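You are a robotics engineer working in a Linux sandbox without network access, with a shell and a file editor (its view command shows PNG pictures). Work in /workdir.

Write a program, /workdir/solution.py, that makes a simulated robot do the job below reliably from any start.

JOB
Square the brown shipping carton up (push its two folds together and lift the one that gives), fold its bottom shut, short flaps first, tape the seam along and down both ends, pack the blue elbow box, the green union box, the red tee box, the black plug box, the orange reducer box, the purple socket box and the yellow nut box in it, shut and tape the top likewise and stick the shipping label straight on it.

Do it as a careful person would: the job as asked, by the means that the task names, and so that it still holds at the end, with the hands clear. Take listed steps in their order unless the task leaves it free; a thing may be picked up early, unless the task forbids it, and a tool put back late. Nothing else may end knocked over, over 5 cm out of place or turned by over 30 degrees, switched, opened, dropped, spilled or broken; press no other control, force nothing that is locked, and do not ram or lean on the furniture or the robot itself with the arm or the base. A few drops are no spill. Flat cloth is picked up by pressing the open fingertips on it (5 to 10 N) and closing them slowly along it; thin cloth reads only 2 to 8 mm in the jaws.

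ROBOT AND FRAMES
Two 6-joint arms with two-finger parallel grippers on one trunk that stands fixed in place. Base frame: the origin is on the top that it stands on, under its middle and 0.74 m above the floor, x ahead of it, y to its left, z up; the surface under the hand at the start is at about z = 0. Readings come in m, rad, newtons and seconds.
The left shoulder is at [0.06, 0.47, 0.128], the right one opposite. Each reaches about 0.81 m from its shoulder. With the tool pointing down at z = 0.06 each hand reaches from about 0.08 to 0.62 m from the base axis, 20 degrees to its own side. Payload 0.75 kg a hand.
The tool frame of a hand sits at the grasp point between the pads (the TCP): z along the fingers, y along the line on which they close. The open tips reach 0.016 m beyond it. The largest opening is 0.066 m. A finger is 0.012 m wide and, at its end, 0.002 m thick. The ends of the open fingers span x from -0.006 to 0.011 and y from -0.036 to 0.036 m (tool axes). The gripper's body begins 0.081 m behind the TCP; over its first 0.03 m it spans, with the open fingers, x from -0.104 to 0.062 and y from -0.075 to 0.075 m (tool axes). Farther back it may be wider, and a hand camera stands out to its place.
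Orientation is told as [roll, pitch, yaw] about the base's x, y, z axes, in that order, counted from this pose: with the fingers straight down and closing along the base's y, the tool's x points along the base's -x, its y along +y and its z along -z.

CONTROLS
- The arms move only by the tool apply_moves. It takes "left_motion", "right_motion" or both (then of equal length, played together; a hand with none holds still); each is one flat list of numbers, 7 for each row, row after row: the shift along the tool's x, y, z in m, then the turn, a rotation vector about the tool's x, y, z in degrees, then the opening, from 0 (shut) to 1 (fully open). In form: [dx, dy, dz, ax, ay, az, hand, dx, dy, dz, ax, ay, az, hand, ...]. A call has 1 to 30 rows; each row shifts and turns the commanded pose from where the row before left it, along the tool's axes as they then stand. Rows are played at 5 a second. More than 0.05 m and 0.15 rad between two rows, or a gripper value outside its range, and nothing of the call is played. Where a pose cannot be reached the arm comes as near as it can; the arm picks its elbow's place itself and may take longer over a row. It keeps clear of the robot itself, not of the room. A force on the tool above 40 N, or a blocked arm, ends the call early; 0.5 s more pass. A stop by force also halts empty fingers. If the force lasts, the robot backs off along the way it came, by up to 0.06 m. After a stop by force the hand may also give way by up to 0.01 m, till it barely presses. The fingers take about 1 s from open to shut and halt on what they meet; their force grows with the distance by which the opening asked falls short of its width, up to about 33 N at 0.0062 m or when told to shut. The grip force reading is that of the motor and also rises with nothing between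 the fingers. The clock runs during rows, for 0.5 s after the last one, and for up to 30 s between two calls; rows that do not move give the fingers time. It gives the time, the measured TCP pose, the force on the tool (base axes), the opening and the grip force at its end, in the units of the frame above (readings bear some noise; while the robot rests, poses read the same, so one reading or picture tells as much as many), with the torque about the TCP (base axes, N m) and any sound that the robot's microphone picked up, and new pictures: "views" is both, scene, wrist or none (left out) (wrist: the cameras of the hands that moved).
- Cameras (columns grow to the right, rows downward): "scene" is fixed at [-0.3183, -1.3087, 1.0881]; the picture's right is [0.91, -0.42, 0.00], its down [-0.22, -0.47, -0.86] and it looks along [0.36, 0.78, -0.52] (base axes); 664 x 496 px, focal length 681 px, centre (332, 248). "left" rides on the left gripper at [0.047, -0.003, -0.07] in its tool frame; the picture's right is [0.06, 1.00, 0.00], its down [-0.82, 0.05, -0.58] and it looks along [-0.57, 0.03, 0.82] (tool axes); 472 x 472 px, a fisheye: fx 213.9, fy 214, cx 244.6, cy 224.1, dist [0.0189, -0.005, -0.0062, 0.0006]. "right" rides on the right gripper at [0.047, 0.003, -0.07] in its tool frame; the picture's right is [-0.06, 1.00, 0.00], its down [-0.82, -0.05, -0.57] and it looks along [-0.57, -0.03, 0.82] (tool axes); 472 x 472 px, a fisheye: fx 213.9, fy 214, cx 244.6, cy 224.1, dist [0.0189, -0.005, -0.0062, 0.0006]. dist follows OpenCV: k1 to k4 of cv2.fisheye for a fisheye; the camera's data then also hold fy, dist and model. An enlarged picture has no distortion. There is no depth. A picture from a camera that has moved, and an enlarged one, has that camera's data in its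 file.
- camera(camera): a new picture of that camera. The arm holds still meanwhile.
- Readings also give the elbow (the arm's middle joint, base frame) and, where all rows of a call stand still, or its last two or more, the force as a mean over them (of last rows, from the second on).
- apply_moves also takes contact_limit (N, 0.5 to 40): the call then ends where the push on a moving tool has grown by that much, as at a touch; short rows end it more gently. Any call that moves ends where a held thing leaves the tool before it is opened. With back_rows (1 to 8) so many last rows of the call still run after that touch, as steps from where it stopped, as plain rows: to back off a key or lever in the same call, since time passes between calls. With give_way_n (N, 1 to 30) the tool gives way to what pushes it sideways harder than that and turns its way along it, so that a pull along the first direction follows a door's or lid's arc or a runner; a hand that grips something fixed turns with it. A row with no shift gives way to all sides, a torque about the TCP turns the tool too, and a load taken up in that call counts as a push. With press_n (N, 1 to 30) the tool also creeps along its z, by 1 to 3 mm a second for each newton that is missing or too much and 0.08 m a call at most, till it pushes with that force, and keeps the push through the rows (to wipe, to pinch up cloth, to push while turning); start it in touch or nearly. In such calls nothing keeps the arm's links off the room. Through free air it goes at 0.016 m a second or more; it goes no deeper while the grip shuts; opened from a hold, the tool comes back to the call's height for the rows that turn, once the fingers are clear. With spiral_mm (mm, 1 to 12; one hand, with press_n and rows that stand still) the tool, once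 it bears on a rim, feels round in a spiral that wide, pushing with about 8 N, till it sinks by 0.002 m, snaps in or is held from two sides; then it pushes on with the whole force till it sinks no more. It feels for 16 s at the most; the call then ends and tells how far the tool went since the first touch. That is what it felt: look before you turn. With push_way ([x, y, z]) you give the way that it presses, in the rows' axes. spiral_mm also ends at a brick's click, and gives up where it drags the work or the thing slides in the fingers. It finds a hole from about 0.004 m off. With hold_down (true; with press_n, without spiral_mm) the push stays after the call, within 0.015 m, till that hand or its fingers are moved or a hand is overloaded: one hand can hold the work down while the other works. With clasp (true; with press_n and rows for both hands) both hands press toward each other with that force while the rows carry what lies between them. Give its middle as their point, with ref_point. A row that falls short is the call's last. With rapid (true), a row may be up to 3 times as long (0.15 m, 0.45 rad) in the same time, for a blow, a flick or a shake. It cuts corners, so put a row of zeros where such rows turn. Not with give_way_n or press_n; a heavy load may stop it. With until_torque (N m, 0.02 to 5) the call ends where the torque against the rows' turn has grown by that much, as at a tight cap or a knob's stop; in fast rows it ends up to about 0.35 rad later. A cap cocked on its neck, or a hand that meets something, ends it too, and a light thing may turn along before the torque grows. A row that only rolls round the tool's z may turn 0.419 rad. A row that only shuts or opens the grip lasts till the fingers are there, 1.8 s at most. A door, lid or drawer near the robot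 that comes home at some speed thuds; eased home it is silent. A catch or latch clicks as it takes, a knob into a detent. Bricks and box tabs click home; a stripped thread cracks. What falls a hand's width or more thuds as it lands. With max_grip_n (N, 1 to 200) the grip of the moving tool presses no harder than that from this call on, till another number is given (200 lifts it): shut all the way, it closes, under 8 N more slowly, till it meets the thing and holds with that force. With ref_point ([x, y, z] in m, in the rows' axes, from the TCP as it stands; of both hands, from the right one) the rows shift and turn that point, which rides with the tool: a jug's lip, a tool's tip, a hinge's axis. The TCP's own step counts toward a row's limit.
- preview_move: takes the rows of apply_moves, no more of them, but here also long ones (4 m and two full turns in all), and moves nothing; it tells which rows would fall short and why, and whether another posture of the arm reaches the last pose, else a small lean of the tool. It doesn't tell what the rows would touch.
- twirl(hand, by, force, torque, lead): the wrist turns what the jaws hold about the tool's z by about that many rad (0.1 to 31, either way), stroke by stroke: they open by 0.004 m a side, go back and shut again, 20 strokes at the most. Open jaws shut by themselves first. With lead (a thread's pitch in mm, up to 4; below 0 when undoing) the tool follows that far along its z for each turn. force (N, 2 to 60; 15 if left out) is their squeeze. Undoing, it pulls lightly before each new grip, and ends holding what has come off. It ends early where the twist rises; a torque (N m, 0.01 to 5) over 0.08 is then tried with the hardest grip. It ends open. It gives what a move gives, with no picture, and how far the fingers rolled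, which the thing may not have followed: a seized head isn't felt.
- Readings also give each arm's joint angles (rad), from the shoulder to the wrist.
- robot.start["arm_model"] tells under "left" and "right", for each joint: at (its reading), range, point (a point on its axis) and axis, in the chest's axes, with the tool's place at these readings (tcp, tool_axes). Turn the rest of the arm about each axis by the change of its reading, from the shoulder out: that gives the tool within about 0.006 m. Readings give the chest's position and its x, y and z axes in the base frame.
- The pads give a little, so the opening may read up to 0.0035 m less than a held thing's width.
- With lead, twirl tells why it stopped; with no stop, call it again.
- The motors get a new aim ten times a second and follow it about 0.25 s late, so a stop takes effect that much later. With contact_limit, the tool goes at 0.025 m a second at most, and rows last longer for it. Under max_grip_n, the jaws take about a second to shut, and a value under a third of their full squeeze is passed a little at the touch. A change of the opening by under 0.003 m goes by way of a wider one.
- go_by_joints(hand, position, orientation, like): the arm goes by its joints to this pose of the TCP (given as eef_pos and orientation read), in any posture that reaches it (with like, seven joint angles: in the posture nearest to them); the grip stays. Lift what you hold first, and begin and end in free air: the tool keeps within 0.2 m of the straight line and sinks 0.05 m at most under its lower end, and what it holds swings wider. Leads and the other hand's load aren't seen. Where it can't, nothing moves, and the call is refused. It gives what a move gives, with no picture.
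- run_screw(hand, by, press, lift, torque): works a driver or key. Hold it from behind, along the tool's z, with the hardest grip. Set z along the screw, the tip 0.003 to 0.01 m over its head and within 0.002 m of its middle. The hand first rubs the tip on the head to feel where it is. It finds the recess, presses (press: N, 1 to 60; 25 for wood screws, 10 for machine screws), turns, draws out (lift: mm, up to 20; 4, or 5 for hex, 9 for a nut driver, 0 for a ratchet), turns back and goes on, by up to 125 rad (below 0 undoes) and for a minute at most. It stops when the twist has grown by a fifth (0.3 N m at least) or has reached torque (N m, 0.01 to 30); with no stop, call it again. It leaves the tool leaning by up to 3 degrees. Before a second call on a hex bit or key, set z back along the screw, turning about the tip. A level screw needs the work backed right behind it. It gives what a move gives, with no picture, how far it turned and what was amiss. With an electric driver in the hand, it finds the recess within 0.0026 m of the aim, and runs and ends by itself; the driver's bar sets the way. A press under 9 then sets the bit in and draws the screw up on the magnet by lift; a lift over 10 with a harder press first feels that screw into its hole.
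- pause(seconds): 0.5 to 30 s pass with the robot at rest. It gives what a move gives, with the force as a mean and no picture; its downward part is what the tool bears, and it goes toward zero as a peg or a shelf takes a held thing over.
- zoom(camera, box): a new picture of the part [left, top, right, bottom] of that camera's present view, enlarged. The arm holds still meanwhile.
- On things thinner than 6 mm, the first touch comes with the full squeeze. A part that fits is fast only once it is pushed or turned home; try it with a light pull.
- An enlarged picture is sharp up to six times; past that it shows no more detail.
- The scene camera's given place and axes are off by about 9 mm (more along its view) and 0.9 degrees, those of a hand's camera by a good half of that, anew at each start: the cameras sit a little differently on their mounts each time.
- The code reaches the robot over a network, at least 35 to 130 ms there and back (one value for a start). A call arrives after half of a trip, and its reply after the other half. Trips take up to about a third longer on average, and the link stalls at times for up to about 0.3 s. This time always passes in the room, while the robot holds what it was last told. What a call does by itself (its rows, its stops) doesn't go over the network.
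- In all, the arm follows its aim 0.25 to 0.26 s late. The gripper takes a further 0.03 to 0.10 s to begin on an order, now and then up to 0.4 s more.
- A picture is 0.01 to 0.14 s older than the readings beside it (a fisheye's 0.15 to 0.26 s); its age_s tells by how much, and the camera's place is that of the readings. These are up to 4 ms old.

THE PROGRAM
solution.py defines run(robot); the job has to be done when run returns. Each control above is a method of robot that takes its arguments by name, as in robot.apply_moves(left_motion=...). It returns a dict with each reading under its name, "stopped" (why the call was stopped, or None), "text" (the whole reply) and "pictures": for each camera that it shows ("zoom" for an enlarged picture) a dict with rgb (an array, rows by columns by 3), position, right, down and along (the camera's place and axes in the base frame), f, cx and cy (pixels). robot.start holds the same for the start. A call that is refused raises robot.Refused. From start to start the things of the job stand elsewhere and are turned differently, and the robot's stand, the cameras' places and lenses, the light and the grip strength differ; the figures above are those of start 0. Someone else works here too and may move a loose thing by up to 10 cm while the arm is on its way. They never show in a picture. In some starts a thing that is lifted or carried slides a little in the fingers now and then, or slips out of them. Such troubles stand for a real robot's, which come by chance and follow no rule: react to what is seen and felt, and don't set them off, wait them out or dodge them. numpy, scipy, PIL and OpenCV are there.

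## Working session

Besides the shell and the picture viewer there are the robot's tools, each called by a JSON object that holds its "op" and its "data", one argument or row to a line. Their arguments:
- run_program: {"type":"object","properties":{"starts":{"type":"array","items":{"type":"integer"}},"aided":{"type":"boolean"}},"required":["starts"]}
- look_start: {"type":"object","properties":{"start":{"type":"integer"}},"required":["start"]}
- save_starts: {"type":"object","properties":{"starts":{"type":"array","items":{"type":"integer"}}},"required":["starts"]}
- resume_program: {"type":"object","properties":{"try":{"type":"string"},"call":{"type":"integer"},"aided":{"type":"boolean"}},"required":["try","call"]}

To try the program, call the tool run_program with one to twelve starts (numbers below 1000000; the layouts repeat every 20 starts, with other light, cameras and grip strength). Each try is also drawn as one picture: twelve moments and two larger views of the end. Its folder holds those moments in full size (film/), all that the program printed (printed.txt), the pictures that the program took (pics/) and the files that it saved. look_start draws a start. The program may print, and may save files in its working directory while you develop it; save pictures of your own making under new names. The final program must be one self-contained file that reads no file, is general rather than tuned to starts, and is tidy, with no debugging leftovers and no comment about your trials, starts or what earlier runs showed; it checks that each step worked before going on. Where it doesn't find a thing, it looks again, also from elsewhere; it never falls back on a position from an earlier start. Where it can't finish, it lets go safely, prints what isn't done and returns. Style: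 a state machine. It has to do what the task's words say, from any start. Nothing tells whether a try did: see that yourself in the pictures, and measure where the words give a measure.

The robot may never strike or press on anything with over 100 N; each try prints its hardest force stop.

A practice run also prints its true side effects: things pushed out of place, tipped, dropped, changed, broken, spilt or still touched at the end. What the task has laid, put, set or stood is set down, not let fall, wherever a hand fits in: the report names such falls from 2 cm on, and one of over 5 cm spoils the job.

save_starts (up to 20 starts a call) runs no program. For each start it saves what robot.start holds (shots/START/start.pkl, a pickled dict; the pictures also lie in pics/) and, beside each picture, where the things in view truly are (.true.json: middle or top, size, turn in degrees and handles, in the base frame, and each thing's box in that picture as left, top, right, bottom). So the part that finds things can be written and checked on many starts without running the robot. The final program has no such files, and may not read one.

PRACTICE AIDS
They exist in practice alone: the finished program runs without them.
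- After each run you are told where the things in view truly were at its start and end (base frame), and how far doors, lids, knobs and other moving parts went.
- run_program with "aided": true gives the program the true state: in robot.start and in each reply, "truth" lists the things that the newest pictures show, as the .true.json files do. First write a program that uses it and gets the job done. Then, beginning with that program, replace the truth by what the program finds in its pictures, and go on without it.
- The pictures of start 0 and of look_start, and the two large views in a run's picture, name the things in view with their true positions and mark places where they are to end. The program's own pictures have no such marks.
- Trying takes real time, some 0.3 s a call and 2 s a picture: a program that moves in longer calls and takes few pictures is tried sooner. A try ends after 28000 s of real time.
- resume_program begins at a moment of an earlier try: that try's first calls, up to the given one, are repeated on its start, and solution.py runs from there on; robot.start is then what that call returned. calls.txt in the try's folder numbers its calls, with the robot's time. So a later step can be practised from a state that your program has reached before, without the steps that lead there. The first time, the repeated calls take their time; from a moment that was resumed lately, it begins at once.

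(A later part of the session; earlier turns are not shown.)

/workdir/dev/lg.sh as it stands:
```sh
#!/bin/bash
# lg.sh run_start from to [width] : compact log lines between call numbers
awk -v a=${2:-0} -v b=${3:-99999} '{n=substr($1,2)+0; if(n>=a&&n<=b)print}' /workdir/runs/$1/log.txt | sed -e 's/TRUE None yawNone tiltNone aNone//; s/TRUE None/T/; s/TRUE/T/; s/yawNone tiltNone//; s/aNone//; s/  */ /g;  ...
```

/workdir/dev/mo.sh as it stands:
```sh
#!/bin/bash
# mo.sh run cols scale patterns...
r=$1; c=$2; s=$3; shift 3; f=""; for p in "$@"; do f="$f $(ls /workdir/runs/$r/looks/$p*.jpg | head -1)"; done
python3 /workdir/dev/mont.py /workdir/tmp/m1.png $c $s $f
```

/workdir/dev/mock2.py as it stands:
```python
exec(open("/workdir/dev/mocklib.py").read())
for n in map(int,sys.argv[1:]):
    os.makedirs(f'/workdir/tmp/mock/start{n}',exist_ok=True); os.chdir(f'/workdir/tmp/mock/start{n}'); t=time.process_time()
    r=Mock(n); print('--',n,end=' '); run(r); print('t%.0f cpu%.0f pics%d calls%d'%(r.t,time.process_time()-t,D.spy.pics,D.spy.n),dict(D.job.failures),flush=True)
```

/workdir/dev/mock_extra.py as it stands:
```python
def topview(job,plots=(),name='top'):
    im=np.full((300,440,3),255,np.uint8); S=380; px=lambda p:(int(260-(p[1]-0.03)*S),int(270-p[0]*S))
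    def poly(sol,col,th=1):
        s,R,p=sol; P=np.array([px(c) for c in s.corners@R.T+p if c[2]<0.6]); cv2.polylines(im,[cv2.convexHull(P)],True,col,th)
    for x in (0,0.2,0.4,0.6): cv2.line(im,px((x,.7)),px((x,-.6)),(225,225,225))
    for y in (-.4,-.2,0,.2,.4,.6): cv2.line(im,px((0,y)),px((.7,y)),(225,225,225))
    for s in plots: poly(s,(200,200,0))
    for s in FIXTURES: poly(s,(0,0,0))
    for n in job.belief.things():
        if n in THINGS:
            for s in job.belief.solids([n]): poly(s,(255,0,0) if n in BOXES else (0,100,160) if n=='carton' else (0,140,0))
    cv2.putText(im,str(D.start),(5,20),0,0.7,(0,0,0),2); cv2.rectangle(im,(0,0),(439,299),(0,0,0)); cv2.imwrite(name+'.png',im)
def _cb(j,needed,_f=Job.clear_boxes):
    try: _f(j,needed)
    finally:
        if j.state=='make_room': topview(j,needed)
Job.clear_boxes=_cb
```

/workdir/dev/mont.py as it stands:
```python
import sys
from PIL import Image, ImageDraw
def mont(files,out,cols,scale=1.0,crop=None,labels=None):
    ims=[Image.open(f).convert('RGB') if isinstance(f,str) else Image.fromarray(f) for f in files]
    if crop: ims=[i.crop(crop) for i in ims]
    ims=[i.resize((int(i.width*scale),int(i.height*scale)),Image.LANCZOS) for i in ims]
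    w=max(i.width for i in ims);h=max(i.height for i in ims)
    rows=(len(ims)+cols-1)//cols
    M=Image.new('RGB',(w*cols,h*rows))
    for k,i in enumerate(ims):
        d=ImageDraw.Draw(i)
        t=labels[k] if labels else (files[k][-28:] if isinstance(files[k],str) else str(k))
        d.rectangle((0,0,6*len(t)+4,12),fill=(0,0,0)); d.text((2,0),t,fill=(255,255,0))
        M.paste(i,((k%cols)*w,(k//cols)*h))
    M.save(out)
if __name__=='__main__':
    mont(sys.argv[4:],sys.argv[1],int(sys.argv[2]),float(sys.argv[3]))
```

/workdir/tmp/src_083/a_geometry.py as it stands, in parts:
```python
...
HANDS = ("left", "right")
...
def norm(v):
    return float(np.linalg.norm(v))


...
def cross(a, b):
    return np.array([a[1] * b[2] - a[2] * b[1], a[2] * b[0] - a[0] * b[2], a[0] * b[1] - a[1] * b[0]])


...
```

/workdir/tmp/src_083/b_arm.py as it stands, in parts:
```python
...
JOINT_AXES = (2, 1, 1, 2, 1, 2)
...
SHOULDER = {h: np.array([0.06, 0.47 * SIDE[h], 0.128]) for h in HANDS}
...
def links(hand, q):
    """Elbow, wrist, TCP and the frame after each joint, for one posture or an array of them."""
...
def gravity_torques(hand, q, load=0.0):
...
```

```bash
cd /workdir; grep -n "TROUBLE" runs/083_start19/log.txt runs/083_start15/log.txt | cut -c1-250; dev/lg.sh 083_start19 300 362 200 | grep -v " carton \["
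```

```text
runs/083_start19/log.txt:203:#228 t501 TROUBLE choose:1247 < face:1727 < inspect:1739 < prepare:1807 < put_gun_back:2679 < do_return_gun:3185 :: the right arm has no way to do this
runs/083_start19/log.txt:251:#284 t648 TROUBLE follow:1319 < run:1676 < script_run:3461 < pack_box:2988 < do_pack:3221 :: the left arm cannot follow the path
runs/083_start19/log.txt:413:#480 t982 TROUBLE follow:1324 < run:1676 < script_run:3461 < carry_carton:2849 < suit_carton_to:2921 < do_fold:3165 :: a move was stopped: stopped in row 4 (left hand): the force on the tool passed its limit at 40 N (the 
runs/083_start19/log.txt:427:#494 t1001 TROUBLE follow:1324 < run:1676 < script_run:3461 < carry_carton:2849 < suit_carton_to:2921 < do_fold:3165 :: a move was stopped: stopped in row 4 (left hand): the force on the tool passed its limit at 40 N (the
runs/083_start19/log.txt:441:#508 t1018 TROUBLE follow:1324 < run:1676 < script_run:3461 < carry_carton:2849 < suit_carton_to:2921 < do_fold:3165 :: a move was stopped: stopped in row 4 (left hand): the force on the tool passed its limit at 40 N (the
runs/083_start15/log.txt:57:#61 t129 TROUBLE choose:1247 < prepare:1803 < square:2320 < do_square:3152 :: the right arm has no way to do this
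runs/083_start15/log.txt:181:#200 t451 TROUBLE check_loads:1303 < play:1290 < follow:1322 < run:1676 < script_run:3461 < put_gun_back:2680 < do_return_gun:3185 :: the gun slipped out of the fingers
runs/083_start15/log.txt:254:#285 t618 TROUBLE choose:1247 < prepare:1803 < pack_box:2986 < do_pack:3221 :: the left arm has no way to do this
runs/083_start15/log.txt:259:#289 t623 TROUBLE choose:1247 < prepare:1803 < pack_box:2986 < do_pack:3221 :: the left arm has no way to do this
runs/083_start15/log.txt:264:#292 t625 TROUBLE choose:1247 < prepare:1803 < pack_box:2986 < do_pack:3221 :: the left arm has no way to do this
#300 t670 look ls 0.2s car 72/81 
#301 t672 down l[0 2 0] w66 T [330 -62 53] yaw-71.0 tilt89 a88 bT-49
#303 t675 lift l[0 2 -2] w42 T [330 -62 53] yaw-71.0 tilt89 a88 bT-49
#304 t675 look l 0.1s car 45/50 gre 55/57[,4,1,-1] 
#304 t675 go l -0.14 ['green', (0.028, 0.033), 15, 1] q[-1.1 0.4 1.3 0.1 0.8 1.7]
#307 t680 look ls 0.2s car 200/206 blu 19/30 gre 56/63[,3,-1,0] 
#308 t683 above l[1 3 -4] w42 T [330 -62 53] yaw-71.0 tilt89 a88 bB89 fB90 fT-48 rB90
#309 t684 down l[2 1 -4] w42 T [330 -61 53] yaw-71.0 tilt89 a88 bB89 fB90 lB90 rB90
#310 t686 open l[2 1 -2] w53 T [328 -56 53] yaw-71.0 tilt89 a88 bB89 fB90 lB90 rB90
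#311 t689 leave l[0 1 -1] w54 T [328 -56 53] yaw-71.0 tilt89 a88 bT-49 fT-48
#312 t689 look l 0.9s car 105/107 blu 8/26[,6,-10,2] UNSURE ['feeder']
#312 t689 ===== pack cpu 63 pics 113 real 1151
#312 t689 go l 0.97 [-1, 0, 0.07] q[-1.3 -0.2 2.2 -0. 1.1 1.1]
#316 t695 look ls 0.2s car 9/15 UNSURE ['feeder']
#317 t697 down l[1 2 -1] w66 T [328 -56 53] yaw-71.0 tilt89 a88 bT-49
#319 t701 lift l[1 2 -3] w42 T [328 -56 53] yaw-71.0 tilt89 a88 bT-49
#320 t701 look l 0.1s red 56/59[4,2,0] UNSURE ['feeder']
#320 t701 go l 0.03 ['red', (-0.028, -0.033), 0, 1] q[-1.1 0.7 0.6 -0. 1.5 -1.4]
#323 t706 look ls 0.2s car 221/237 blu 3/13 red 70/71[,3,-1,-1] 
#324 t710 above l[0 2 -5] w42 T [328 -56 53] yaw-71.0 tilt89 a88 bB89 bT-49 fB90 lB90
#325 t711 down l[0 2 -4] w42 T [327 -56 53] yaw-71.0 tilt91 a88 bB90 fB90 lB90 rB90
#326 t712 open l[0 2 -4] w54 T [327 -56 53] yaw-71.0 tilt91 a88 bB90 fB90 lB90 rB90
#327 t715 leave l[1 1 1] w54 T [328 -56 53] yaw-71.0 tilt90 a88 bT-49 fT-48
#328 t715 look l 0.1s car 114/120 blu 1/17 gre 12/18 
#328 t715 ===== pack cpu 64 pics 119 real 1191
#328 t715 go l 0.76 ['black', [0.06, -0.05, -0.0], 1, 90, 55] q[-1.3 -0.1 2.3 0.2 1.5 0.2]
#332 t723 look ls 0.2s 
#333 t725 down l[1 2 3] w18 T [328 -56 53] yaw-71.0 tilt90 a88 bT-49
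#334 t728 l[0 5 3] w18 T [328 -56 53] yaw-71.0 tilt90 a88 bT-49
#335 t729 leave l[0 2 -1] w18 T [328 -56 53] yaw-71.0 tilt90 a88 bT-49
#335 t729 go l 0.75 q[-0.9 -0.2 1.8 0. 1.8 0. ]
#339 t733 look ls 0.2s car 109/117 
#339 t733 ===== pack cpu 65 pics 123 real 1212
#339 t733 go l 0.47 [1, 20, 0.07] q[-1.3 -0.2 2.3 0.3 1.2 0.9]
#342 t737 look ls 0.2s car 29/30 yel 1/8 
#343 t739 down l[1 2 0] w66 T [328 -56 53] yaw-71.0 tilt90 a88 bT-49
#345 t742 lift l[0 3 -1] w42 T [328 -56 53] yaw-71.0 tilt90 a88 bT-49
#346 t742 look l 0.3s bla 113/113[3,3,0] UNSURE ['yellow']
#346 t742 go l 0.98 [[0.28, 0.31, 90.0], 180] q[-0.8 -0. 2. 0.3 1.4 0.7]
#348 t745 look l 0.1s car 15/21 bla 112/112[3,2,0] 
#349 t747 down l[1 3 -1] w42 T [328 -56 53] yaw-71.0 tilt90 a88 bT-49
#350 t749 open l[1 3 -2] w54 T [328 -56 53] yaw-71.0 tilt90 a88 bT-49
#351 t750 leave l[0 2 -1] w54 T [328 -56 53] yaw-71.0 tilt90 a88 bT-49
#352 t750 look l 0.1s car 21/31 
#352 t750 ===== pack cpu 67 pics 128 real 1243
#352 t750 go l 0.60 [1, 0, 0.07] q[-0.6 -0.1 2.2 0. 1.1 0.9]
#356 t753 look ls 0.2s car 92/108 
#357 t756 down l[1 2 0] w66 T [328 -56 53] yaw-71.0 tilt90 a88 bT-49
#359 t758 lift l[1 2 -2] w41 T [328 -56 53] yaw-71.0 tilt90 a88 bT-49
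#360 t758 look l 0.1s car 69/81 bla 106/114[,4,3,-1] 
#360 t758 go l -0.23 ['black', (0.028, -0.033), 10, 1] q[-1.1 0.4 1.1 -0.1 1. -1.4]
```

```bash
cd /workdir; dev/lg.sh 083_start19 212 240 200 | grep -v " carton \["; echo; dev/lg.sh 083_start15 192 212 200 | grep -v " carton \["; ls runs/083_start19/looks | grep "^22\|^23" | tr '\n' ' ';  ls runs/083_start15/looks | grep "^19\|^20" | tr '\n' ' '
```

```text
#212 t459 anchor roller[-81 10 13] rot[4 2 -1] l[1 -4 20] w0 T [312 -50 126] yaw-39.0 tilt90 a87 bB89 fB90 lB90 rB90
#213 t462 apply_moves heard: rip
#213 t462 over roller[-120 6 7] rot[3 -17 -1] r[3 0 9] w22 T [312 -50 126] yaw-39.0 tilt90 a87 bB89 fB90 lB90 rB90
#214 t465 tilt roller[-148 6 -4] rot[0 -35 1] r[3 3 -3] w22 T [312 -50 126] yaw-39.0 tilt90 a87 bB89 fB90 lB90 rB90
#215 t468 meet roller[-128 5 -13] rot[1 -49 1] r[0 2 -1] w22 T [312 -50 126] yaw-39.0 tilt90 a87 bB89 fB90 lB90 rB90
#216 t470 apply_moves heard: rip
#216 t470 down roller[-126 1 -35] rot[0 -53 0] r[-6 3 -1] w23 T [313 -54 126] yaw-37.0 tilt90 a87 bB89 fB90 lB90 rB90
#217 t471 off roller[-146 10 -35] rot[1 -47 2] r[2 2 -3] w23 T [313 -54 126] yaw-37.0 tilt90 a87 bB89 fB90 lB90 rB90
#218 t475 apply_moves heard: snap
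#218 t475 tear roller[-124 17 84] rot[2 -2 1] r[4 2 -4] w22 T [313 -54 126] yaw-37.0 tilt90 a87 bB89 fB90 lB90 rB90
#219 t475 snap tear T [313 -54 126] yaw-37.0 tilt90 a87 bB89 fB90 lB90 rB90
#220 t477 leave roller[-69 16 93] rot[2 2 0] l[2 3 0] w0 r[3 2 -3] w22 T [313 -54 127] yaw-37.0 tilt90 a87 bB89 fB90 lB90 rB90
#220 t477 ===== return_gun cpu 30 pics 74 real 805
#220 t477 go r -0.06 [18, 65, 20] q[0.7 0.4 1.7 -1.4 1.8 2.4]
#224 t490 look rs 1.1s car 127/146 ora 8/12 UNSURE ['gun']
#224 t490 go r 0.95 q[0.3 -0.4 1.4 -0. 1.6 0. ]
#228 t501 found gun [59 -17 1] [-0. 180. 0.]
#228 t501 look rs 1.3s car 151/162 gun 56/95[,0,-4,2] UNSURE ['gun']
#228 t501 TROUBLE choose:1247 < face:1727 < inspect:1739 < prepare:1807 < put_gun_back:2679 < do_return_gun:3185 :: the right arm has no way to do this
#228 t501 ===== recover cpu 34 pics 78 real 847
#229 t504 r[1 2 -2] w22 T [313 -54 127] yaw-37.0 tilt90 a87 bB89 fB90 lB90 rB90
#229 t504 ===== return_gun cpu 34 pics 78 real 851
#229 t504 go r 0.82 [8, 0, -90] q[-0.2 0.5 1.6 0.8 1.8 2.3]
#233 t517 look rs 0.3s car 132/160 gun 97/132[,2,-2,1] 
#234 t523 down r[-1 3 2] w22 T [313 -54 127] yaw-37.0 tilt90 a87 bB89 fB90 lB90 rB90
#235 t524 open r[0 3 1] w46 T [313 -54 127] yaw-37.0 tilt90 a87 bB89 fB90 lB90 rB90
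#236 t526 leave r[0 1 0] w46 T [313 -54 127] yaw-37.0 tilt90 a87 bB89 fB90 lB90 rB90
#238 t526 look rs 0.5s car 90/113 
#238 t526 ===== check_tape cpu 35 pics 82 real 890
#238 t526 go l 0.96 q[-1.5 -0. 1.5 0.4 1.3 -0.8] r 0.76 q[0.4 0.5 0.7 0.6 2. -1.5]

#192 t432 apply_moves heard: rip
#192 t432 off roller[-147 4 -37] rot[-1 -47 1] r[0 2 -3] w23 T [328 -37 126] yaw-43.0 tilt90 a87 bB90 fB90 lB90 rB90
#193 t437 apply_moves heard: snap
#193 t437 tear roller[-116 10 81] rot[1 -4 1] r[4 1 -6] w22 T [328 -37 126] yaw-43.0 tilt90 a87 bB90 fB90 lB90 rB90
#194 t437 snap tear T [328 -37 126] yaw-43.0 tilt90 a87 bB90 fB90 lB90 rB90
#195 t439 leave roller[-66 13 90] rot[2 2 0] l[3 0 5] w0 r[3 2 -6] w22 T [328 -37 127] yaw-43.0 tilt90 a87 bB90 fB90 lB90 rB90
#195 t439 ===== return_gun cpu 22 pics 66 real 721
#195 t439 go r 0.47 [13, 0, 90] q[0.4 0.3 1.9 2.1 -1.6 0.5]
#199 t448 look rs 0.5s car 155/176 gun 57/69[-1,2,1] 
#200 t451 apply_moves STOP stopped in row 10 (right hand): the held thing left the tool;  stopped in row 10 (right hand): the held thing left the tool; 
#200 t451 TROUBLE check_loads:1303 < play:1290 < follow:1322 < run:1676 < script_run:3461 < put_gun_back:2680 < do_return_gun:3185 :: the gun slipped out of the fingers
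#200 t451 ===== recover cpu 23 pics 68 real 744
#201 t452 down r[-2 2 1] w0 T [328 -37 127] yaw-43.0 tilt90 a87 bB90 fB90 lB90 rB90
#201 t452 ===== return_gun cpu 23 pics 68 real 746
#201 t452 ===== take_gun cpu 23 pics 68 real 746
#201 t452 go l 0.97 q[-1.1 -0.1 1.4 -0. 1.3 0. ] r 0.93 q[1. -0.2 1.6 -0. 1.3 0. ]
#209 t463 found gun [482 -558 29] [24. 0. -0.]
#209 t463 look lrs 1.0s car 259/279 yel 6/9 
#209 t463 go r 0.97 q[-0.2 -0.5 2.2 -0. 0.9 0. ]
#212 t467 look rs 0.1s car 75/86 
#212 t467 go r 1.29 [18, 0, 90] q[-0.1 0.4 1.4 2.8 -1.6 -0.9]
224.pkl 224_r.jpg 224_s.jpg 228.pkl 228_r.jpg 228_s.jpg 233.pkl 233_r.jpg 233_s.jpg 238.pkl 238_r.jpg 238_s.jpg 194_tear.jpg 199.pkl 199_r.jpg 199_s.jpg 209.pkl 209_l.jpg 209_r.jpg 209_s.jpg 
```

```bash
cd /workdir; python3 dev/mont.py tmp/m1.png 4 0.75 runs/083_start19/looks/{224_r,224_s,228_r,233_r}.jpg runs/083_start15/looks/{199_r,199_s,209_r,209_s}.jpg; dev/lg.sh 083_start15 212 232 200 | grep -v " carton \["
```

```text
#212 t467 look rs 0.1s car 75/86 
#212 t467 go r 1.29 [18, 0, 90] q[-0.1 0.4 1.4 2.8 -1.6 -0.9]
#216 t476 look rs 0.2s car 76/85 
#217 t478 down r[-1 0 -2] w46 T [328 -37 127] yaw-43.0 tilt90 a87 bB90 fB90 lB90
#219 t485 lift r[-3 2 -1] w22 T [328 -37 127] yaw-43.0 tilt90 a87 bB90 fB90 lB90
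#219 t485 ===== return_gun cpu 25 pics 75 real 796
#219 t485 go r 0.44 [8, 0, 90] q[0.4 0.3 1.9 2.2 -1.7 0.6]
#222 t487 look rs 0.5s car 151/171 gun 39/69[0,6,0] 
#223 t493 down r[1 -1 0] w22 T yaw-43.0 tilt90 a87 bB90 fB90 lB90
#224 t494 open r[0 -1 -1] w46 T yaw-43.0 tilt90 a87 bB90 fB90 lB90
#225 t496 leave r[-1 1 2] w46 T [328 -37 127] yaw-43.0 tilt90 a87 bB90 fB90 lB90
#227 t496 look rs 0.2s car 98/105 
#227 t496 ===== check_tape cpu 26 pics 79 real 820
#227 t496 go l 0.98 q[-1.4 -0.2 1.6 0.3 1.3 -0.7] r 0.75 q[0.4 0.5 0.8 0.5 1.9 -1.4]
```

View /workdir/tmp/m1.png

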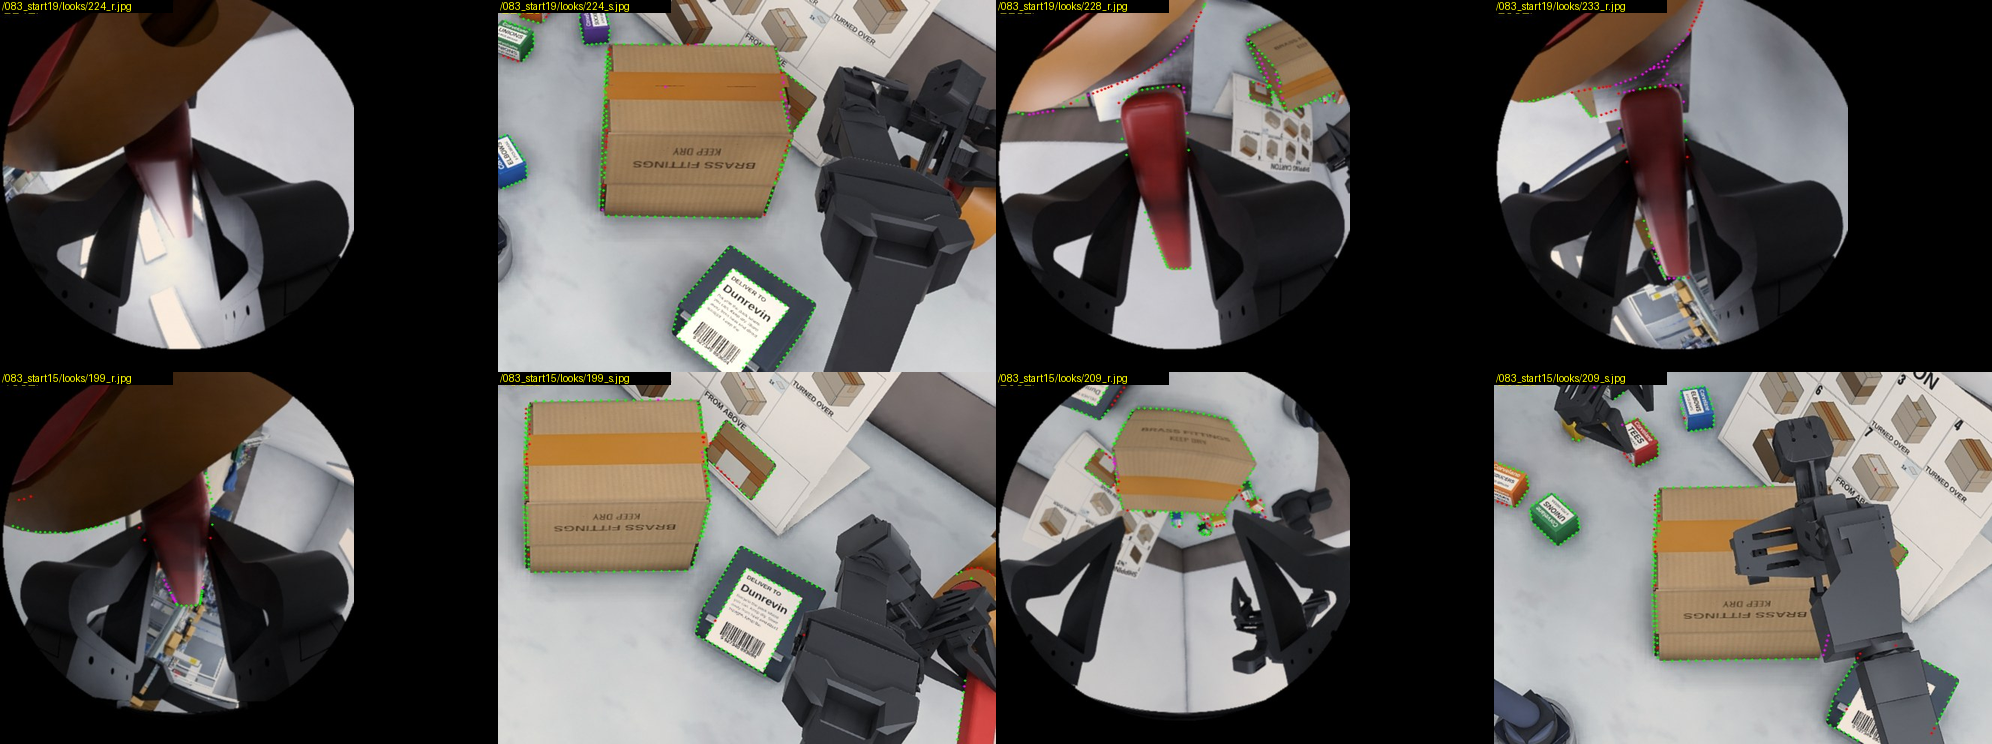

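```bash
cd /workdir; dev/lg.sh 083_start19 466 496 330 | cut -c1-330; dev/lg.sh 083_start19 246 290 200 | grep -v " carton \[" | grep -v "TRUE"; dev/mo.sh 083_start19 3 0.9 '478_l' '478_r' '478_s'
```

```text
#466 t938 hook r[-2 2 10] w54 T [332 -51 52] yaw-70.0 tilt90 a88 bB90 bT90 lT90 rT90
#467 t940 rise l[1 3 -3] w0 T [332 -50 52] yaw-70.0 tilt90 a88 bB90 bT90 rT90
#468 t944 fold l[-1 -1 12] w0 T [333 -50 52] yaw-70.0 tilt90 a88 bB90 bT90 fT90 lT90 rT90
#470 t967 leave l[0 3 -4] w0 r[0 1 1] w64 T [333 -50 52] yaw-70.0 tilt90 a88 bT53 fT53 lT89 rT89
#473 t967 look lrs 0.3s car 233/246 
#473 t967 carton [335 -49 53] [-71 0 0] sk92 up[55 86 54 87] | T [333 -50 52] yaw-70.0 tilt90 a88 bT53 fT53 lT89 rT89
#473 t967 ===== fold cpu 79 pics 176 real 1622
#473 t967 place ('tape',) [0.31 0. -54. ] [0.78] 0.9s
#473 t967 go l 0.77 [0, 35, 44, 0, [0.31, 0.0, -54.0]] q[-1.2 -0. 2.3 -1.5 -0.4 2. ] r 0.96 [0, 0, 44, 0, [0.31, 0.0, -54.0]] q[0.3 0.3 1.8 0.9 1.2 -1.9]
#478 t978 look lrs 0.3s car 405/427 
#478 t978 carton [335 -49 53] [-70 0 0] sk92 up[54 88 54 88] | T [333 -50 52] yaw-70.0 tilt90 a88 lB90 lT89 rB90 rT89
#479 t981 meet l[-1 1 -2] w66 r[0 2 1] w64 T [333 -50 52] yaw-70.0 tilt90 a88 lB90 lT89 rB90 rT89
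#480 t982 apply_moves STOP stopped in row 4 (left hand): the force on the tool passed its limit at 40 N ();  stopped in row 4 (left hand): the force on the tool passed its limit at 40 N (); 
#480 t982 TROUBLE follow:1324 < run:1676 < script_run:3461 < carry_carton:2849 < suit_carton_to:2921 < do_fold:3165 :: a move was stopped: stopped in row 4 (left hand): the force on the tool passed its limit at 40 N (); 
#480 t982 ===== recover cpu 82 pics 179 real 1645
#481 t984 squeeze l[0 -1 6] w66 T [337 -50 52] yaw-71.0 tilt90 a88 bT53 lT89 rB90 rT89
#482 t985 squeeze r[1 0 7] w64 T [337 -50 52] yaw-71.0 tilt90 a88 bT53 lB90 lT89 rT89
#482 t985 ===== fold cpu 82 pics 179 real 1650
#482 t985 go l 0.94 q[-1.1 -0. 1.6 -0. 1. 0. ] r 0.96 q[1. -0.3 1.9 -0. 1. 0. ]
#488 t991 look lrs 0.3s car 321/341 gun 34/50 
#488 t991 carton [339 -50 53] [-71 0 0] sk92 up[54 88 54 88] | T [337 -50 52] yaw-71.0 tilt90 a88 bT53 fT53 lT89 rT89
#488 t991 place ('tape',) [0.31 0. -54. ] [0.79] 1.0s
#488 t991 go l 0.78 [0, 35, 44, 0, [0.31, 0.0, -54.0]] q[-1.2 -0. 2.3 1.7 0.4 -1.2] r 0.96 [0, 0, 44, 0, [0.31, 0.0, -54.0]] q[0.3 0.3 1.8 0.9 1.2 -1.9]
#492 t997 look lrs 0.3s car 411/436 
#492 t997 carton [339 -50 53] [-71 0 0] sk93 up[54 88 53 88] | T [337 -50 52] yaw-71.0 tilt90 a88 lB90 lT89 rB90 rT89
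#493 t1000 meet l[0 0 1] w66 r[-1 0 -1] w64 T [337 -50 52] yaw-71.0 tilt90 a88 lB90 lT89 rB90 rT89
#494 t1001 apply_moves STOP stopped in row 4 (left hand): the force on the tool passed its limit at 40 N ();  stopped in row 4 (left hand): the force on the tool passed its limit at 40 N (); 
#494 t1001 TROUBLE follow:1324 < run:1676 < script_run:3461 < carry_carton:2849 < suit_carton_to:2921 < do_fold:3165 :: a move was stopped: stopped in row 4 (left hand): the force on the tool passed its limit at 40 N (); 
#494 t1001 ===== recover cpu 84 pics 185 real 1677
#495 t1003 squeeze l[0 -1 7] w66 T [342 -54 52] yaw-71.0 tilt90 a88 bT53 lT89 rB90 rT89
#496 t1004 squeeze r[0 -1 7] w64 T [342 -54 52] yaw-71.0 tilt90 a88 bT53 lB90 lT89 rT89
#496 t1004 ===== fold cpu 84 pics 185 real 1681
#496 t1004 go l 0.96 q[-1.1 -0. 1.6 -0. 1. 0. ] r 0.96 q[1. -0.3 1.9 -0. 1. 0. ]
#249 t569 look lrs 0.3s car 284/319 ora 6/12 yel 5/8 
#250 t571 meet l[2 1 -1] w66 r[-1 2 -2] w66 T [314 -54 127] yaw-37.0 tilt90 a87 lB90 rB90
#251 t573 squeeze l[-8 0 0] w66 r[11 -9 1] w66 T [314 -59 126] yaw-36.0 tilt90 a87 lB90 rB90
#254 t590 carry l[-2 6 -6] w66 r[11 -12 -3] w66 T [329 -64 116] yaw-68.0 tilt89 a88 lB90 rB90
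#255 t592 down l[-1 4 7] w66 r[13 -12 6] w65 T [329 -66 53] yaw-69.0 tilt89 a88 lB90 rB90
#256 t595 leave l[1 2 -2] w66 r[-1 0 1] w66 T [325 -62 53] yaw-69.0 tilt89 a88 lB90 rB90
#256 t595 go l 0.95 q[-1.1 0. 1.6 -0. 1. 0. ] r 0.94 q[1. -0.3 2. -0. 1. 0. ]
#260 t601 look lrs 0.4s car 340/355 
#260 t601 ===== turn_over cpu 57 pics 91 real 1008
#260 t601 ===== splay cpu 57 pics 91 real 1008
#260 t601 go l 0.97 [0, -19, 55, -85] q[-0.9 0.6 0.9 -0.4 1.2 0.7] r 0.98 [0, -19, 55, -85] q[0.9 -0. 1.7 0.5 1. -0.9]
#265 t606 look lrs 0.3s car 280/306 gun 13/19 
#266 t608 meet l[2 2 2] w0 r[0 2 1] w0 T [326 -62 53] yaw-69.0 tilt89 a88 
#267 t613 bend l[-4 -4 7] w0 r[2 3 6] w0 T [329 -62 53] yaw-72.0 tilt89 a88 bT-83 fB90 fT-78
#269 t626 leave l[1 3 -2] w0 r[0 1 2] w0 T [330 -62 53] yaw-71.0 tilt89 a88 bT-49 fT-48
#272 t626 look lrs 0.4s car 371/392 
#273 t630 ===== pack cpu 59 pics 97 real 1053
#273 t630 go l 0.97 [-1, 0, 0.07] q[-1.4 0.2 1.8 -0. 1.2 0.3]
#277 t638 look ls 0.2s car 68/74 fee 23/33 
#278 t640 down l[0 2 -1] w66 T [330 -62 53] yaw-71.0 tilt89 a88 bB89 bT-49 lB90
#280 t643 lift l[0 2 -2] w42 T [330 -62 53] yaw-71.0 tilt89 a88 bT-49 lB90
#281 t643 look l 0.1s car 7/9 blu 50/58[,2,2,-2] 
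#281 t643 go l 0.14 ['blue', (-0.028, 0.033), 0, 1] q[-1.1 0.8 0.4 0. 1.6 1.7]
#284 t648 look ls 0.2s car 321/333 blu 77/84[,3,-2,-1] 
#284 t648 TROUBLE follow:1319 < run:1676 < script_run:3461 < pack_box:2988 < do_pack:3221 :: the left arm cannot follow the path
#284 t648 ===== recover cpu 60 pics 102 real 1082
#284 t648 ===== pack cpu 60 pics 102 real 1082
#284 t648 go r 0.99 q[1. -0.3 2. -0. 1. 0. ]
#288 t654 look rs 0.3s car 291/310 blu 33/37[,4,-1,-1] 
#288 t654 go l 0.20 ['blue', (-0.028, 0.033), 0, 1] q[-1.1 0.8 0.4 0.1 1.6 1.7]
```

```bash
cd /workdir; sed -n '478,483p' runs/083_start19/calls.txt | cut -c1-400; sed -n 1,114p src/z_dev.py
```

```text
478 978.7 s zoom
479 980.6 s apply_moves
480 982.4 s apply_moves
481 983.8 s apply_moves
482 985.3 s apply_moves
483 986.2 s go_by_joints


# ================================================================ development hooks (not in the final program)
import json, os, pickle, re, time, traceback, copyreg
from scipy.optimize import least_squares
np.set_printoptions(precision=3, suppress=True, linewidth=250)
PRE = 'brown shipping carton'


class Spy:
    def __init__(s, robot):
        s.r = robot; s.start = robot.start; s.Refused = robot.Refused; s.truth = {}; s.base = 0; s.t = robot.start.get('time_s', 0); s.n = 0; s.note(robot.start); s.pics = 0
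    def note(s, r):
        for t in r.get('truth') or []: s.truth[t['name']] = dict(t, n=s.n)
        s.t = r.get('time_s', s.t)
    def __getattr__(s, k):
        f = getattr(s.r, k)
        def g(**a):
            s.n += 1
            try: r = f(**a)
            except s.Refused as e: say('REFUSED', k, str(e)[:200]); raise
            if k == 'apply_moves' and D.job and not getattr(s.r, 'mock', 0):
                with open('ft.txt', 'a') as ft:
                    for h in HANDS:
                        if h + '_motion' in a: print(s.n, int(h == 'right'), D.job.belief.load[h], *read_joints(r, h), *D.job.arms.way[h].round(2), *r[h + '_contact_force'], *r[h + '_ft_torque'], file=ft)
            s.note(r); s.pics += k in ('camera', 'zoom')
            extra = [l for l in (r.get('text') or '').split('\n') if l and not l.startswith(('left', 'right', 'chest', 'time', 'stops so far', 'hardest press'))] if k not in ('camera', 'zoom') else []
            if r.get('stopped') or extra: say('   ', k, 'STOP' if r.get('stopped') else '', r.get('stopped') or '', ' / '.join(extra)[:260])
            return r
        return g


class D:
    spy = job = log = None; cfg = {}; looks = 0; start = 0


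def say(*a):
    if D.log is None: return
    print('#%d t%.0f' % (D.spy.n, D.spy.t), *a, file=D.log, flush=True)


def mm(v): return (np.asarray(v) * 1000).round().astype(int)


def true_name(n):
    if n in BOXES: return next((k for k in D.spy.truth if k.startswith(n) and k.endswith('box')), None)
    return {'gun': 'red tape gun', 'feeder': 'label feeder', 'label': 'shipping label'}.get(n)


def carton_truth(since):
    T = {n: t for n, t in D.spy.truth.items() if n.startswith(PRE) and t['n'] >= since}; a = None; fl = []
    for n, t in sorted(T.items()):
        if n.endswith('wall'): a = 180 - t['now'] if 'back' in n else t['now']
        if n.endswith('flap') and abs(t['now']) > 1.5: fl.append('%s%s%d' % (n[22], n.split()[4][0].upper(), round(t['now'])))
    c = T.get(PRE); w = {n.split()[3]: np.array(t['centre']) for n, t in T.items() if n.endswith('wall')}
    if c: w['front'] = np.array(c['centre'])
    mid = (w['front'] + w['back']) / 2 if 'front' in w and 'back' in w else (w['left'] + w['right']) / 2 if 'left' in w and 'right' in w else None
    return 'TRUE %s yaw%s tilt%s a%s %s' % (None if mid is None else mm(mid), c and c['yaw'], c and c['tilt'], a and round(a), ' '.join(fl))


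def carton_text(b):
    c = b['carton']; return 'carton %s %s sk%.0f up%s' % (mm(c[:3]), (c[3:6] / DEG).round().astype(int), c[6] / DEG, (c[7:11] / DEG).round().astype(int))


def draw(view, match, path):
    im = np.clip(view.rgb * 205, 0, 255).astype('u1'); k = 0
    for o in getattr(match, 'outlines', []):
        n = len(o.point)
        if o.view is view:
            for u, a, c in zip(view.pixels(o.point), match.matched[k:k + n], match.counted[k:k + n]):
                cv2.circle(im, tuple((u * 16).astype(int)), 17, (0, 255, 0) if a else (255, 0, 0) if c else (255, 0, 255), -1, cv2.LINE_AA, 4)
        k += n
    cv2.putText(im, os.path.basename(path)[:-4], (4, 16), 0, 0.55, (255, 255, 0), 2)
    cv2.imwrite(path, im[..., ::-1], [cv2.IMWRITE_JPEG_QUALITY, 88])


def wrap_method(cls, name, after=None, before=None):
    f = getattr(cls, name)
    def g(self, *a, **k):
        ctx = before(self, *a, **k) if before else None
        r = f(self, *a, **k)
        if after: after(self, r, ctx, *a, **k)
        return r
    setattr(cls, name, g)


def before_study(e, views, *a, **k):
    D.looks += 1
    if D.cfg.get('save', 1):
        os.makedirs('looks', exist_ok=True)
        pickle.dump((e.belief.__dict__, [(v.camera, v.packed, v.balls, v.white) for v in views], a, k, (e.tumbled, e.unsure, e.doubts, e.stowed, e.floors), D.spy.truth), open('looks/%03d.pkl' % D.spy.n, 'wb'))
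    return time.process_time()


def after_study(e, m, t0, views, *a, **k):
    b = e.belief; since = D.spy.n - len(views) + 1; out = []
    for n in b.things():
        s, g = m.tally(n)
        if s >= 8 or g >= 8:
            t = D.spy.truth.get(true_name(n)); err = ''
            if t and t['n'] >= since and n != 'feeder':
                d = b.pose(n)[0] - t['centre']
                if norm(d) > 0.012 or n in b.holder: err = str(mm(d)).replace(' ', ',').replace(',,', ',').replace(',,', ',')
            if err or g < 0.7 * s or n == 'carton': out.append('%s %d/%d%s' % (n[:3] if n in THINGS else n[0] + 'f', g, s, err))
    say('look', ''.join(v.camera[0] for v in views), '%.1fs' % (time.process_time() - t0), ' '.join(out), 'UNSURE %s' % sorted(e.unsure) if e.unsure else '')
    if m.tally('carton')[0] > 40 and D.job.state not in ('survey', 'pack') and len(views) > 1: say('     ', carton_text(b), '|', carton_truth(since))
    if D.cfg.get('save', 1):
        for v in views: draw(v, m, 'looks/%03d_%s.jpg' % (D.spy.n, v.camera[0]))


def after_view(e, v, ctx, camera, picture):
    v.packed = dict(picture, rgb=cv2.imencode('.png', picture['rgb'], [cv2.IMWRITE_PNG_COMPRESSION, 1])[1])
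```

```bash
cd /workdir; cat > tmp/t22.py <<'E'
exec(open("/workdir/dev/mocklib.py").read())
import re
rows=[]
for r in sorted(glob.glob('/workdir/runs/08[03]_start*')):
    try: A=np.loadtxt(r+'/ft.txt')
    except Exception as e: continue
    stage={}; state=''
    for l in open(r+'/log.txt'):
        m=re.match(r'#(\d+) t\d+ ===== (\w+)',l)
        if m: state=m[2]
        m=re.match(r'#(\d+) t\d+    ([a-z]+) ',l)
        if m and m[2]!='apply': stage.setdefault(int(m[1]),state+':'+m[2])
        m=re.match(r'#(\d+) t\d+ +apply_moves STOP',l)
        if m: stage[int(m[1])]=state+':STOP'
    for a in A: rows.append((r[-11:],stage.get(int(a[0]),'free'),a))
def jac(h,q):
    elbow,wrist,tcp,frames=links(h,q); ax=np.array([F[:,k] for F,k in zip(frames,JOINT_AXES)]); pts=np.array([SHOULDER[h]]*2+[elbow]+[wrist]*3)
    return np.hstack([np.cross(ax,tcp-pts),ax])   # tau = J @ [F,T]
out=[]
for r,s,a in rows:
    h=HANDS[int(a[1])]; q=a[3:9]; out.append((r,s,a,jac(h,q)@a[15:21],gravity_torques(h,q,a[2]),h))
pickle.dump(out,open('/workdir/tmp/ft.pkl','wb'))
by=collections.defaultdict(list)
for r,s,a,t,g,h in out: by[s,h].append(norm(a[15:18]))
for k,v in sorted(by.items(),key=lambda kv:-np.percentile(kv[1],90))[:34]: print(k,len(v),np.percentile(v,[10,50,90,100]).round())
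free=[o for o in out if o[1]=='free']
for j in range(6):
    w=np.array([o[2][9+j] for o in free]); g=np.array([o[4][j] for o in free]); t=np.array([o[3][j] for o in free])
    M=np.column_stack([w,w*np.abs(g),g,np.ones(len(w))]); c=np.linalg.lstsq(M,t,rcond=None)[0]; print(j,c,'rms',t.std().round(2),(t-M@c).std().round(2), 'g',np.percentile(g,[5,95]))
E
python3 tmp/t22.py
```

```text
numpy/_core/_methods.py:222: RuntimeWarning: Degrees of freedom <= 0 for slice
  ret = _var(a, axis=axis, dtype=dtype, out=out, ddof=ddof,
numpy/_core/_methods.py:180: RuntimeWarning: invalid value encountered in divide
  arrmean = um.true_divide(arrmean, div, out=arrmean,
numpy/_core/_methods.py:214: RuntimeWarning: invalid value encountered in scalar divide
  ret = ret.dtype.type(ret / rcount)
Traceback (most recent call last):
  File "/workdir/tmp/t22.py", line 29, in <module>
    M=np.column_stack([w,w*np.abs(g),g,np.ones(len(w))]); c=np.linalg.lstsq(M,t,rcond=None)[0]; print(j,c,'rms',t.std().round(2),(t-M@c).std().round(2), 'g',np.percentile(g,[5,95]))
                                                                                                                                                             ~~~~~~~~~~~~~^^^^^^^^^^
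IndexError: index -1 is out of bounds for axis 0 with size 0
```

```bash
cd /workdir; ls runs/*/ft.txt 2>/dev/null | head; ls runs/083_start19 | tr '\n' ' ' | cut -c1-300; echo; sed -n 139,200p src/z_dev.py; grep -n "ft.txt" -r tmp/*.py dev/*.py | head -5
```

```text
calls.txt ck_047_make_room.pkl ck_088_square.pkl ck_126_stand_up.pkl ck_142_fold.pkl ck_154_fold.pkl ck_170_fold.pkl ck_184_fold.pkl ck_184_take_gun.pkl ck_195_tape.pkl ck_220_return_gun.pkl ck_228_recover.pkl ck_229_return_gun.pkl ck_238_check_tape.pkl ck_244_turn_over.pkl ck_260_splay.pkl ck_260_t


def snap(tag, camera='scene', at=None, radius=0.22):
    e = D.job.eyes; v = e.close_up(D.job.belief.pose('carton')[0] + 0.03 * Z if at is None else at, radius, camera); os.makedirs('looks', exist_ok=True)
    draw(v, None, 'looks/%03d_%s.jpg' % (D.spy.n, tag.replace(' ', '_'))); say('      snap', tag, carton_truth(D.spy.n))


def job_step(self, _step=Job.step):
    say('=====', self.state, 'cpu %.0f pics %d real %.0f' % (time.process_time(), D.spy.pics, time.time() - D.t0))
    if self.state in D.cfg.get('stop', ()): self.state = 'done'; return
    _step(self)
    checkpoint(self)


def checkpoint(job):
    own = lambda o: {k: v for k, v in o.__dict__.items() if k not in ('robot', 'belief', 'arms', 'eyes', 'whole', 'keep_out')}
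    whole = {c: (v.packed, v.white) for c, v in job.eyes.whole.items()}
    pickle.dump((D.spy.n, D.spy.t, own(job), own(job.arms), own(job.eyes), job.belief.__dict__, whole), open('ck_%03d_%s.pkl' % (D.spy.n, job.state), 'wb'))


def migrate(job):
    b = job.belief
    if len(b['label']) == 6: del b.slot['label']; b.set('label', np.zeros(9), np.zeros(9)); b.absent.add('label')
    job.open_steps = [s + ' straight and flat' * (s == 'stick the label on') for s in job.open_steps]
    if job.eyes.sealed: b['carton'][7:11] = 89.5 * DEG; job.eyes.doubts = []


def unpack(p): return dict(p, rgb=cv2.imdecode(p['rgb'], 1))


def run(robot):
    m = re.search(r'start(\d+)', os.getcwd()); D.start = int(m.group(1)) if m else getattr(robot, 'number', 0); D.t0 = time.time()
    D.cfg = json.load(open('/workdir/tmp/cfg.json')); D.log = open('log.txt', 'w'); D.spy = spy = Spy(robot)
    if not hasattr(D, 'wrapped'):
        D.wrapped = 1
        if type(robot).__name__ != 'Mock': wrap_method(Eyes, 'study', after_study, before_study); wrap_method(Eyes, 'view', after_view)
        wrap_method(Eyes, 'seek', lambda e, r, c, n, v: r and say('   found', n, mm(e.belief[n][:3]), (e.belief[n][3:6] / DEG).round()))
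        wrap_method(Arms, 'follow', after_follow)
        wrap_method(Labelling, 'label_faults', lambda j, r, *a: say('   label', np.round(r, 4), j.belief['label'], D.spy.truth.get('shipping label')))
        wrap_method(Taping, 'tape_cover', lambda j, r, *a: say('   cover', np.round(r, 2)))
        wrap_method(Handwork, 'go', before=lambda j, ch: say('  go', ' '.join('%s %.2f %s q%s' % (h[0], c.score, str([np.round(x, 2).tolist() if isinstance(x, (float, np.ndarray)) else x for x in c.option[2]]) if len(c.option) > 2 else '', c.start.round(1)) for h, c in ch.items())))
        wrap_method(Job, 'after', before=lambda j, t: say('TROUBLE', ' < '.join('%s:%d' % (f.name, f.lineno) for f in traceback.extract_tb(__import__('sys').exc_info()[2])[::-1] if f.name not in ('g', 'step')), '::', __import__('sys').exc_info()[1]))
        wrap_method(Surveying, 'find_side_wall', lambda j, *a: say('   wall', j.arms.walls))
        wrap_method(Turning, 'choose_place', lambda j, r, c, jobs, up, *a: say('   place', jobs, r, [float(round(j.ease(x, r, up), 2)) for x in jobs], '%.1fs' % (time.process_time() - c)), lambda *a: time.process_time())
        wrap_method(Squaring, 'flat_place', lambda j, r, c: say('   flat place', place_of(j.belief['carton']), r))
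        Script.run = script_run; Job.step = job_step
        exec(open('/workdir/dev/extra.py').read(), globals())
    resumed = robot.start.get('time_s', 1) > 0
    if resumed:
        spy.n, spy.t, j, a, e, b, whole = pickle.load(open('/workdir/tmp/resume_%d.pkl' % D.start, 'rb')); spy.start = a['reply']
    D.job = job = Job(spy)
    if resumed:
        job.__dict__.update(j); job.arms.__dict__.update(a); job.eyes.__dict__.update(e); job.belief.__dict__.update(b); migrate(job); job.failures.clear(); job.rounds = collections.Counter(); job.eyes.__dict__.setdefault('sealed', False); job.eyes.stowed = job.packed
        for c, (p, w) in whole.items():
            v = job.eyes.whole[c] = View(unpack(p), c, job.belief, np.zeros((0, 4)), w); v.packed = p
            if c != 'scene': v.in_tool = CAMERA_AXES[c]
        job.state = D.cfg.get('state', job.state)
    try: job.run()
    except Exception as x: say('CRASH', repr(x)[:200], ' < '.join('%s:%s:%d' % (os.path.basename(f.filename)[:3], f.name, f.lineno) for f in traceback.extract_tb(x.__traceback__)[::-1])); print('CRASH', repr(x)[:200])
    say('END cpu %.0f pics %d real %.0f' % (time.process_time(), spy.pics, time.time() - D.t0), dict(job.failures))
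tmp/p130.py:167:                with open('ft.txt', 'a') as ft:
tmp/t22.py:5:    try: A=np.loadtxt(r+'/ft.txt')
```

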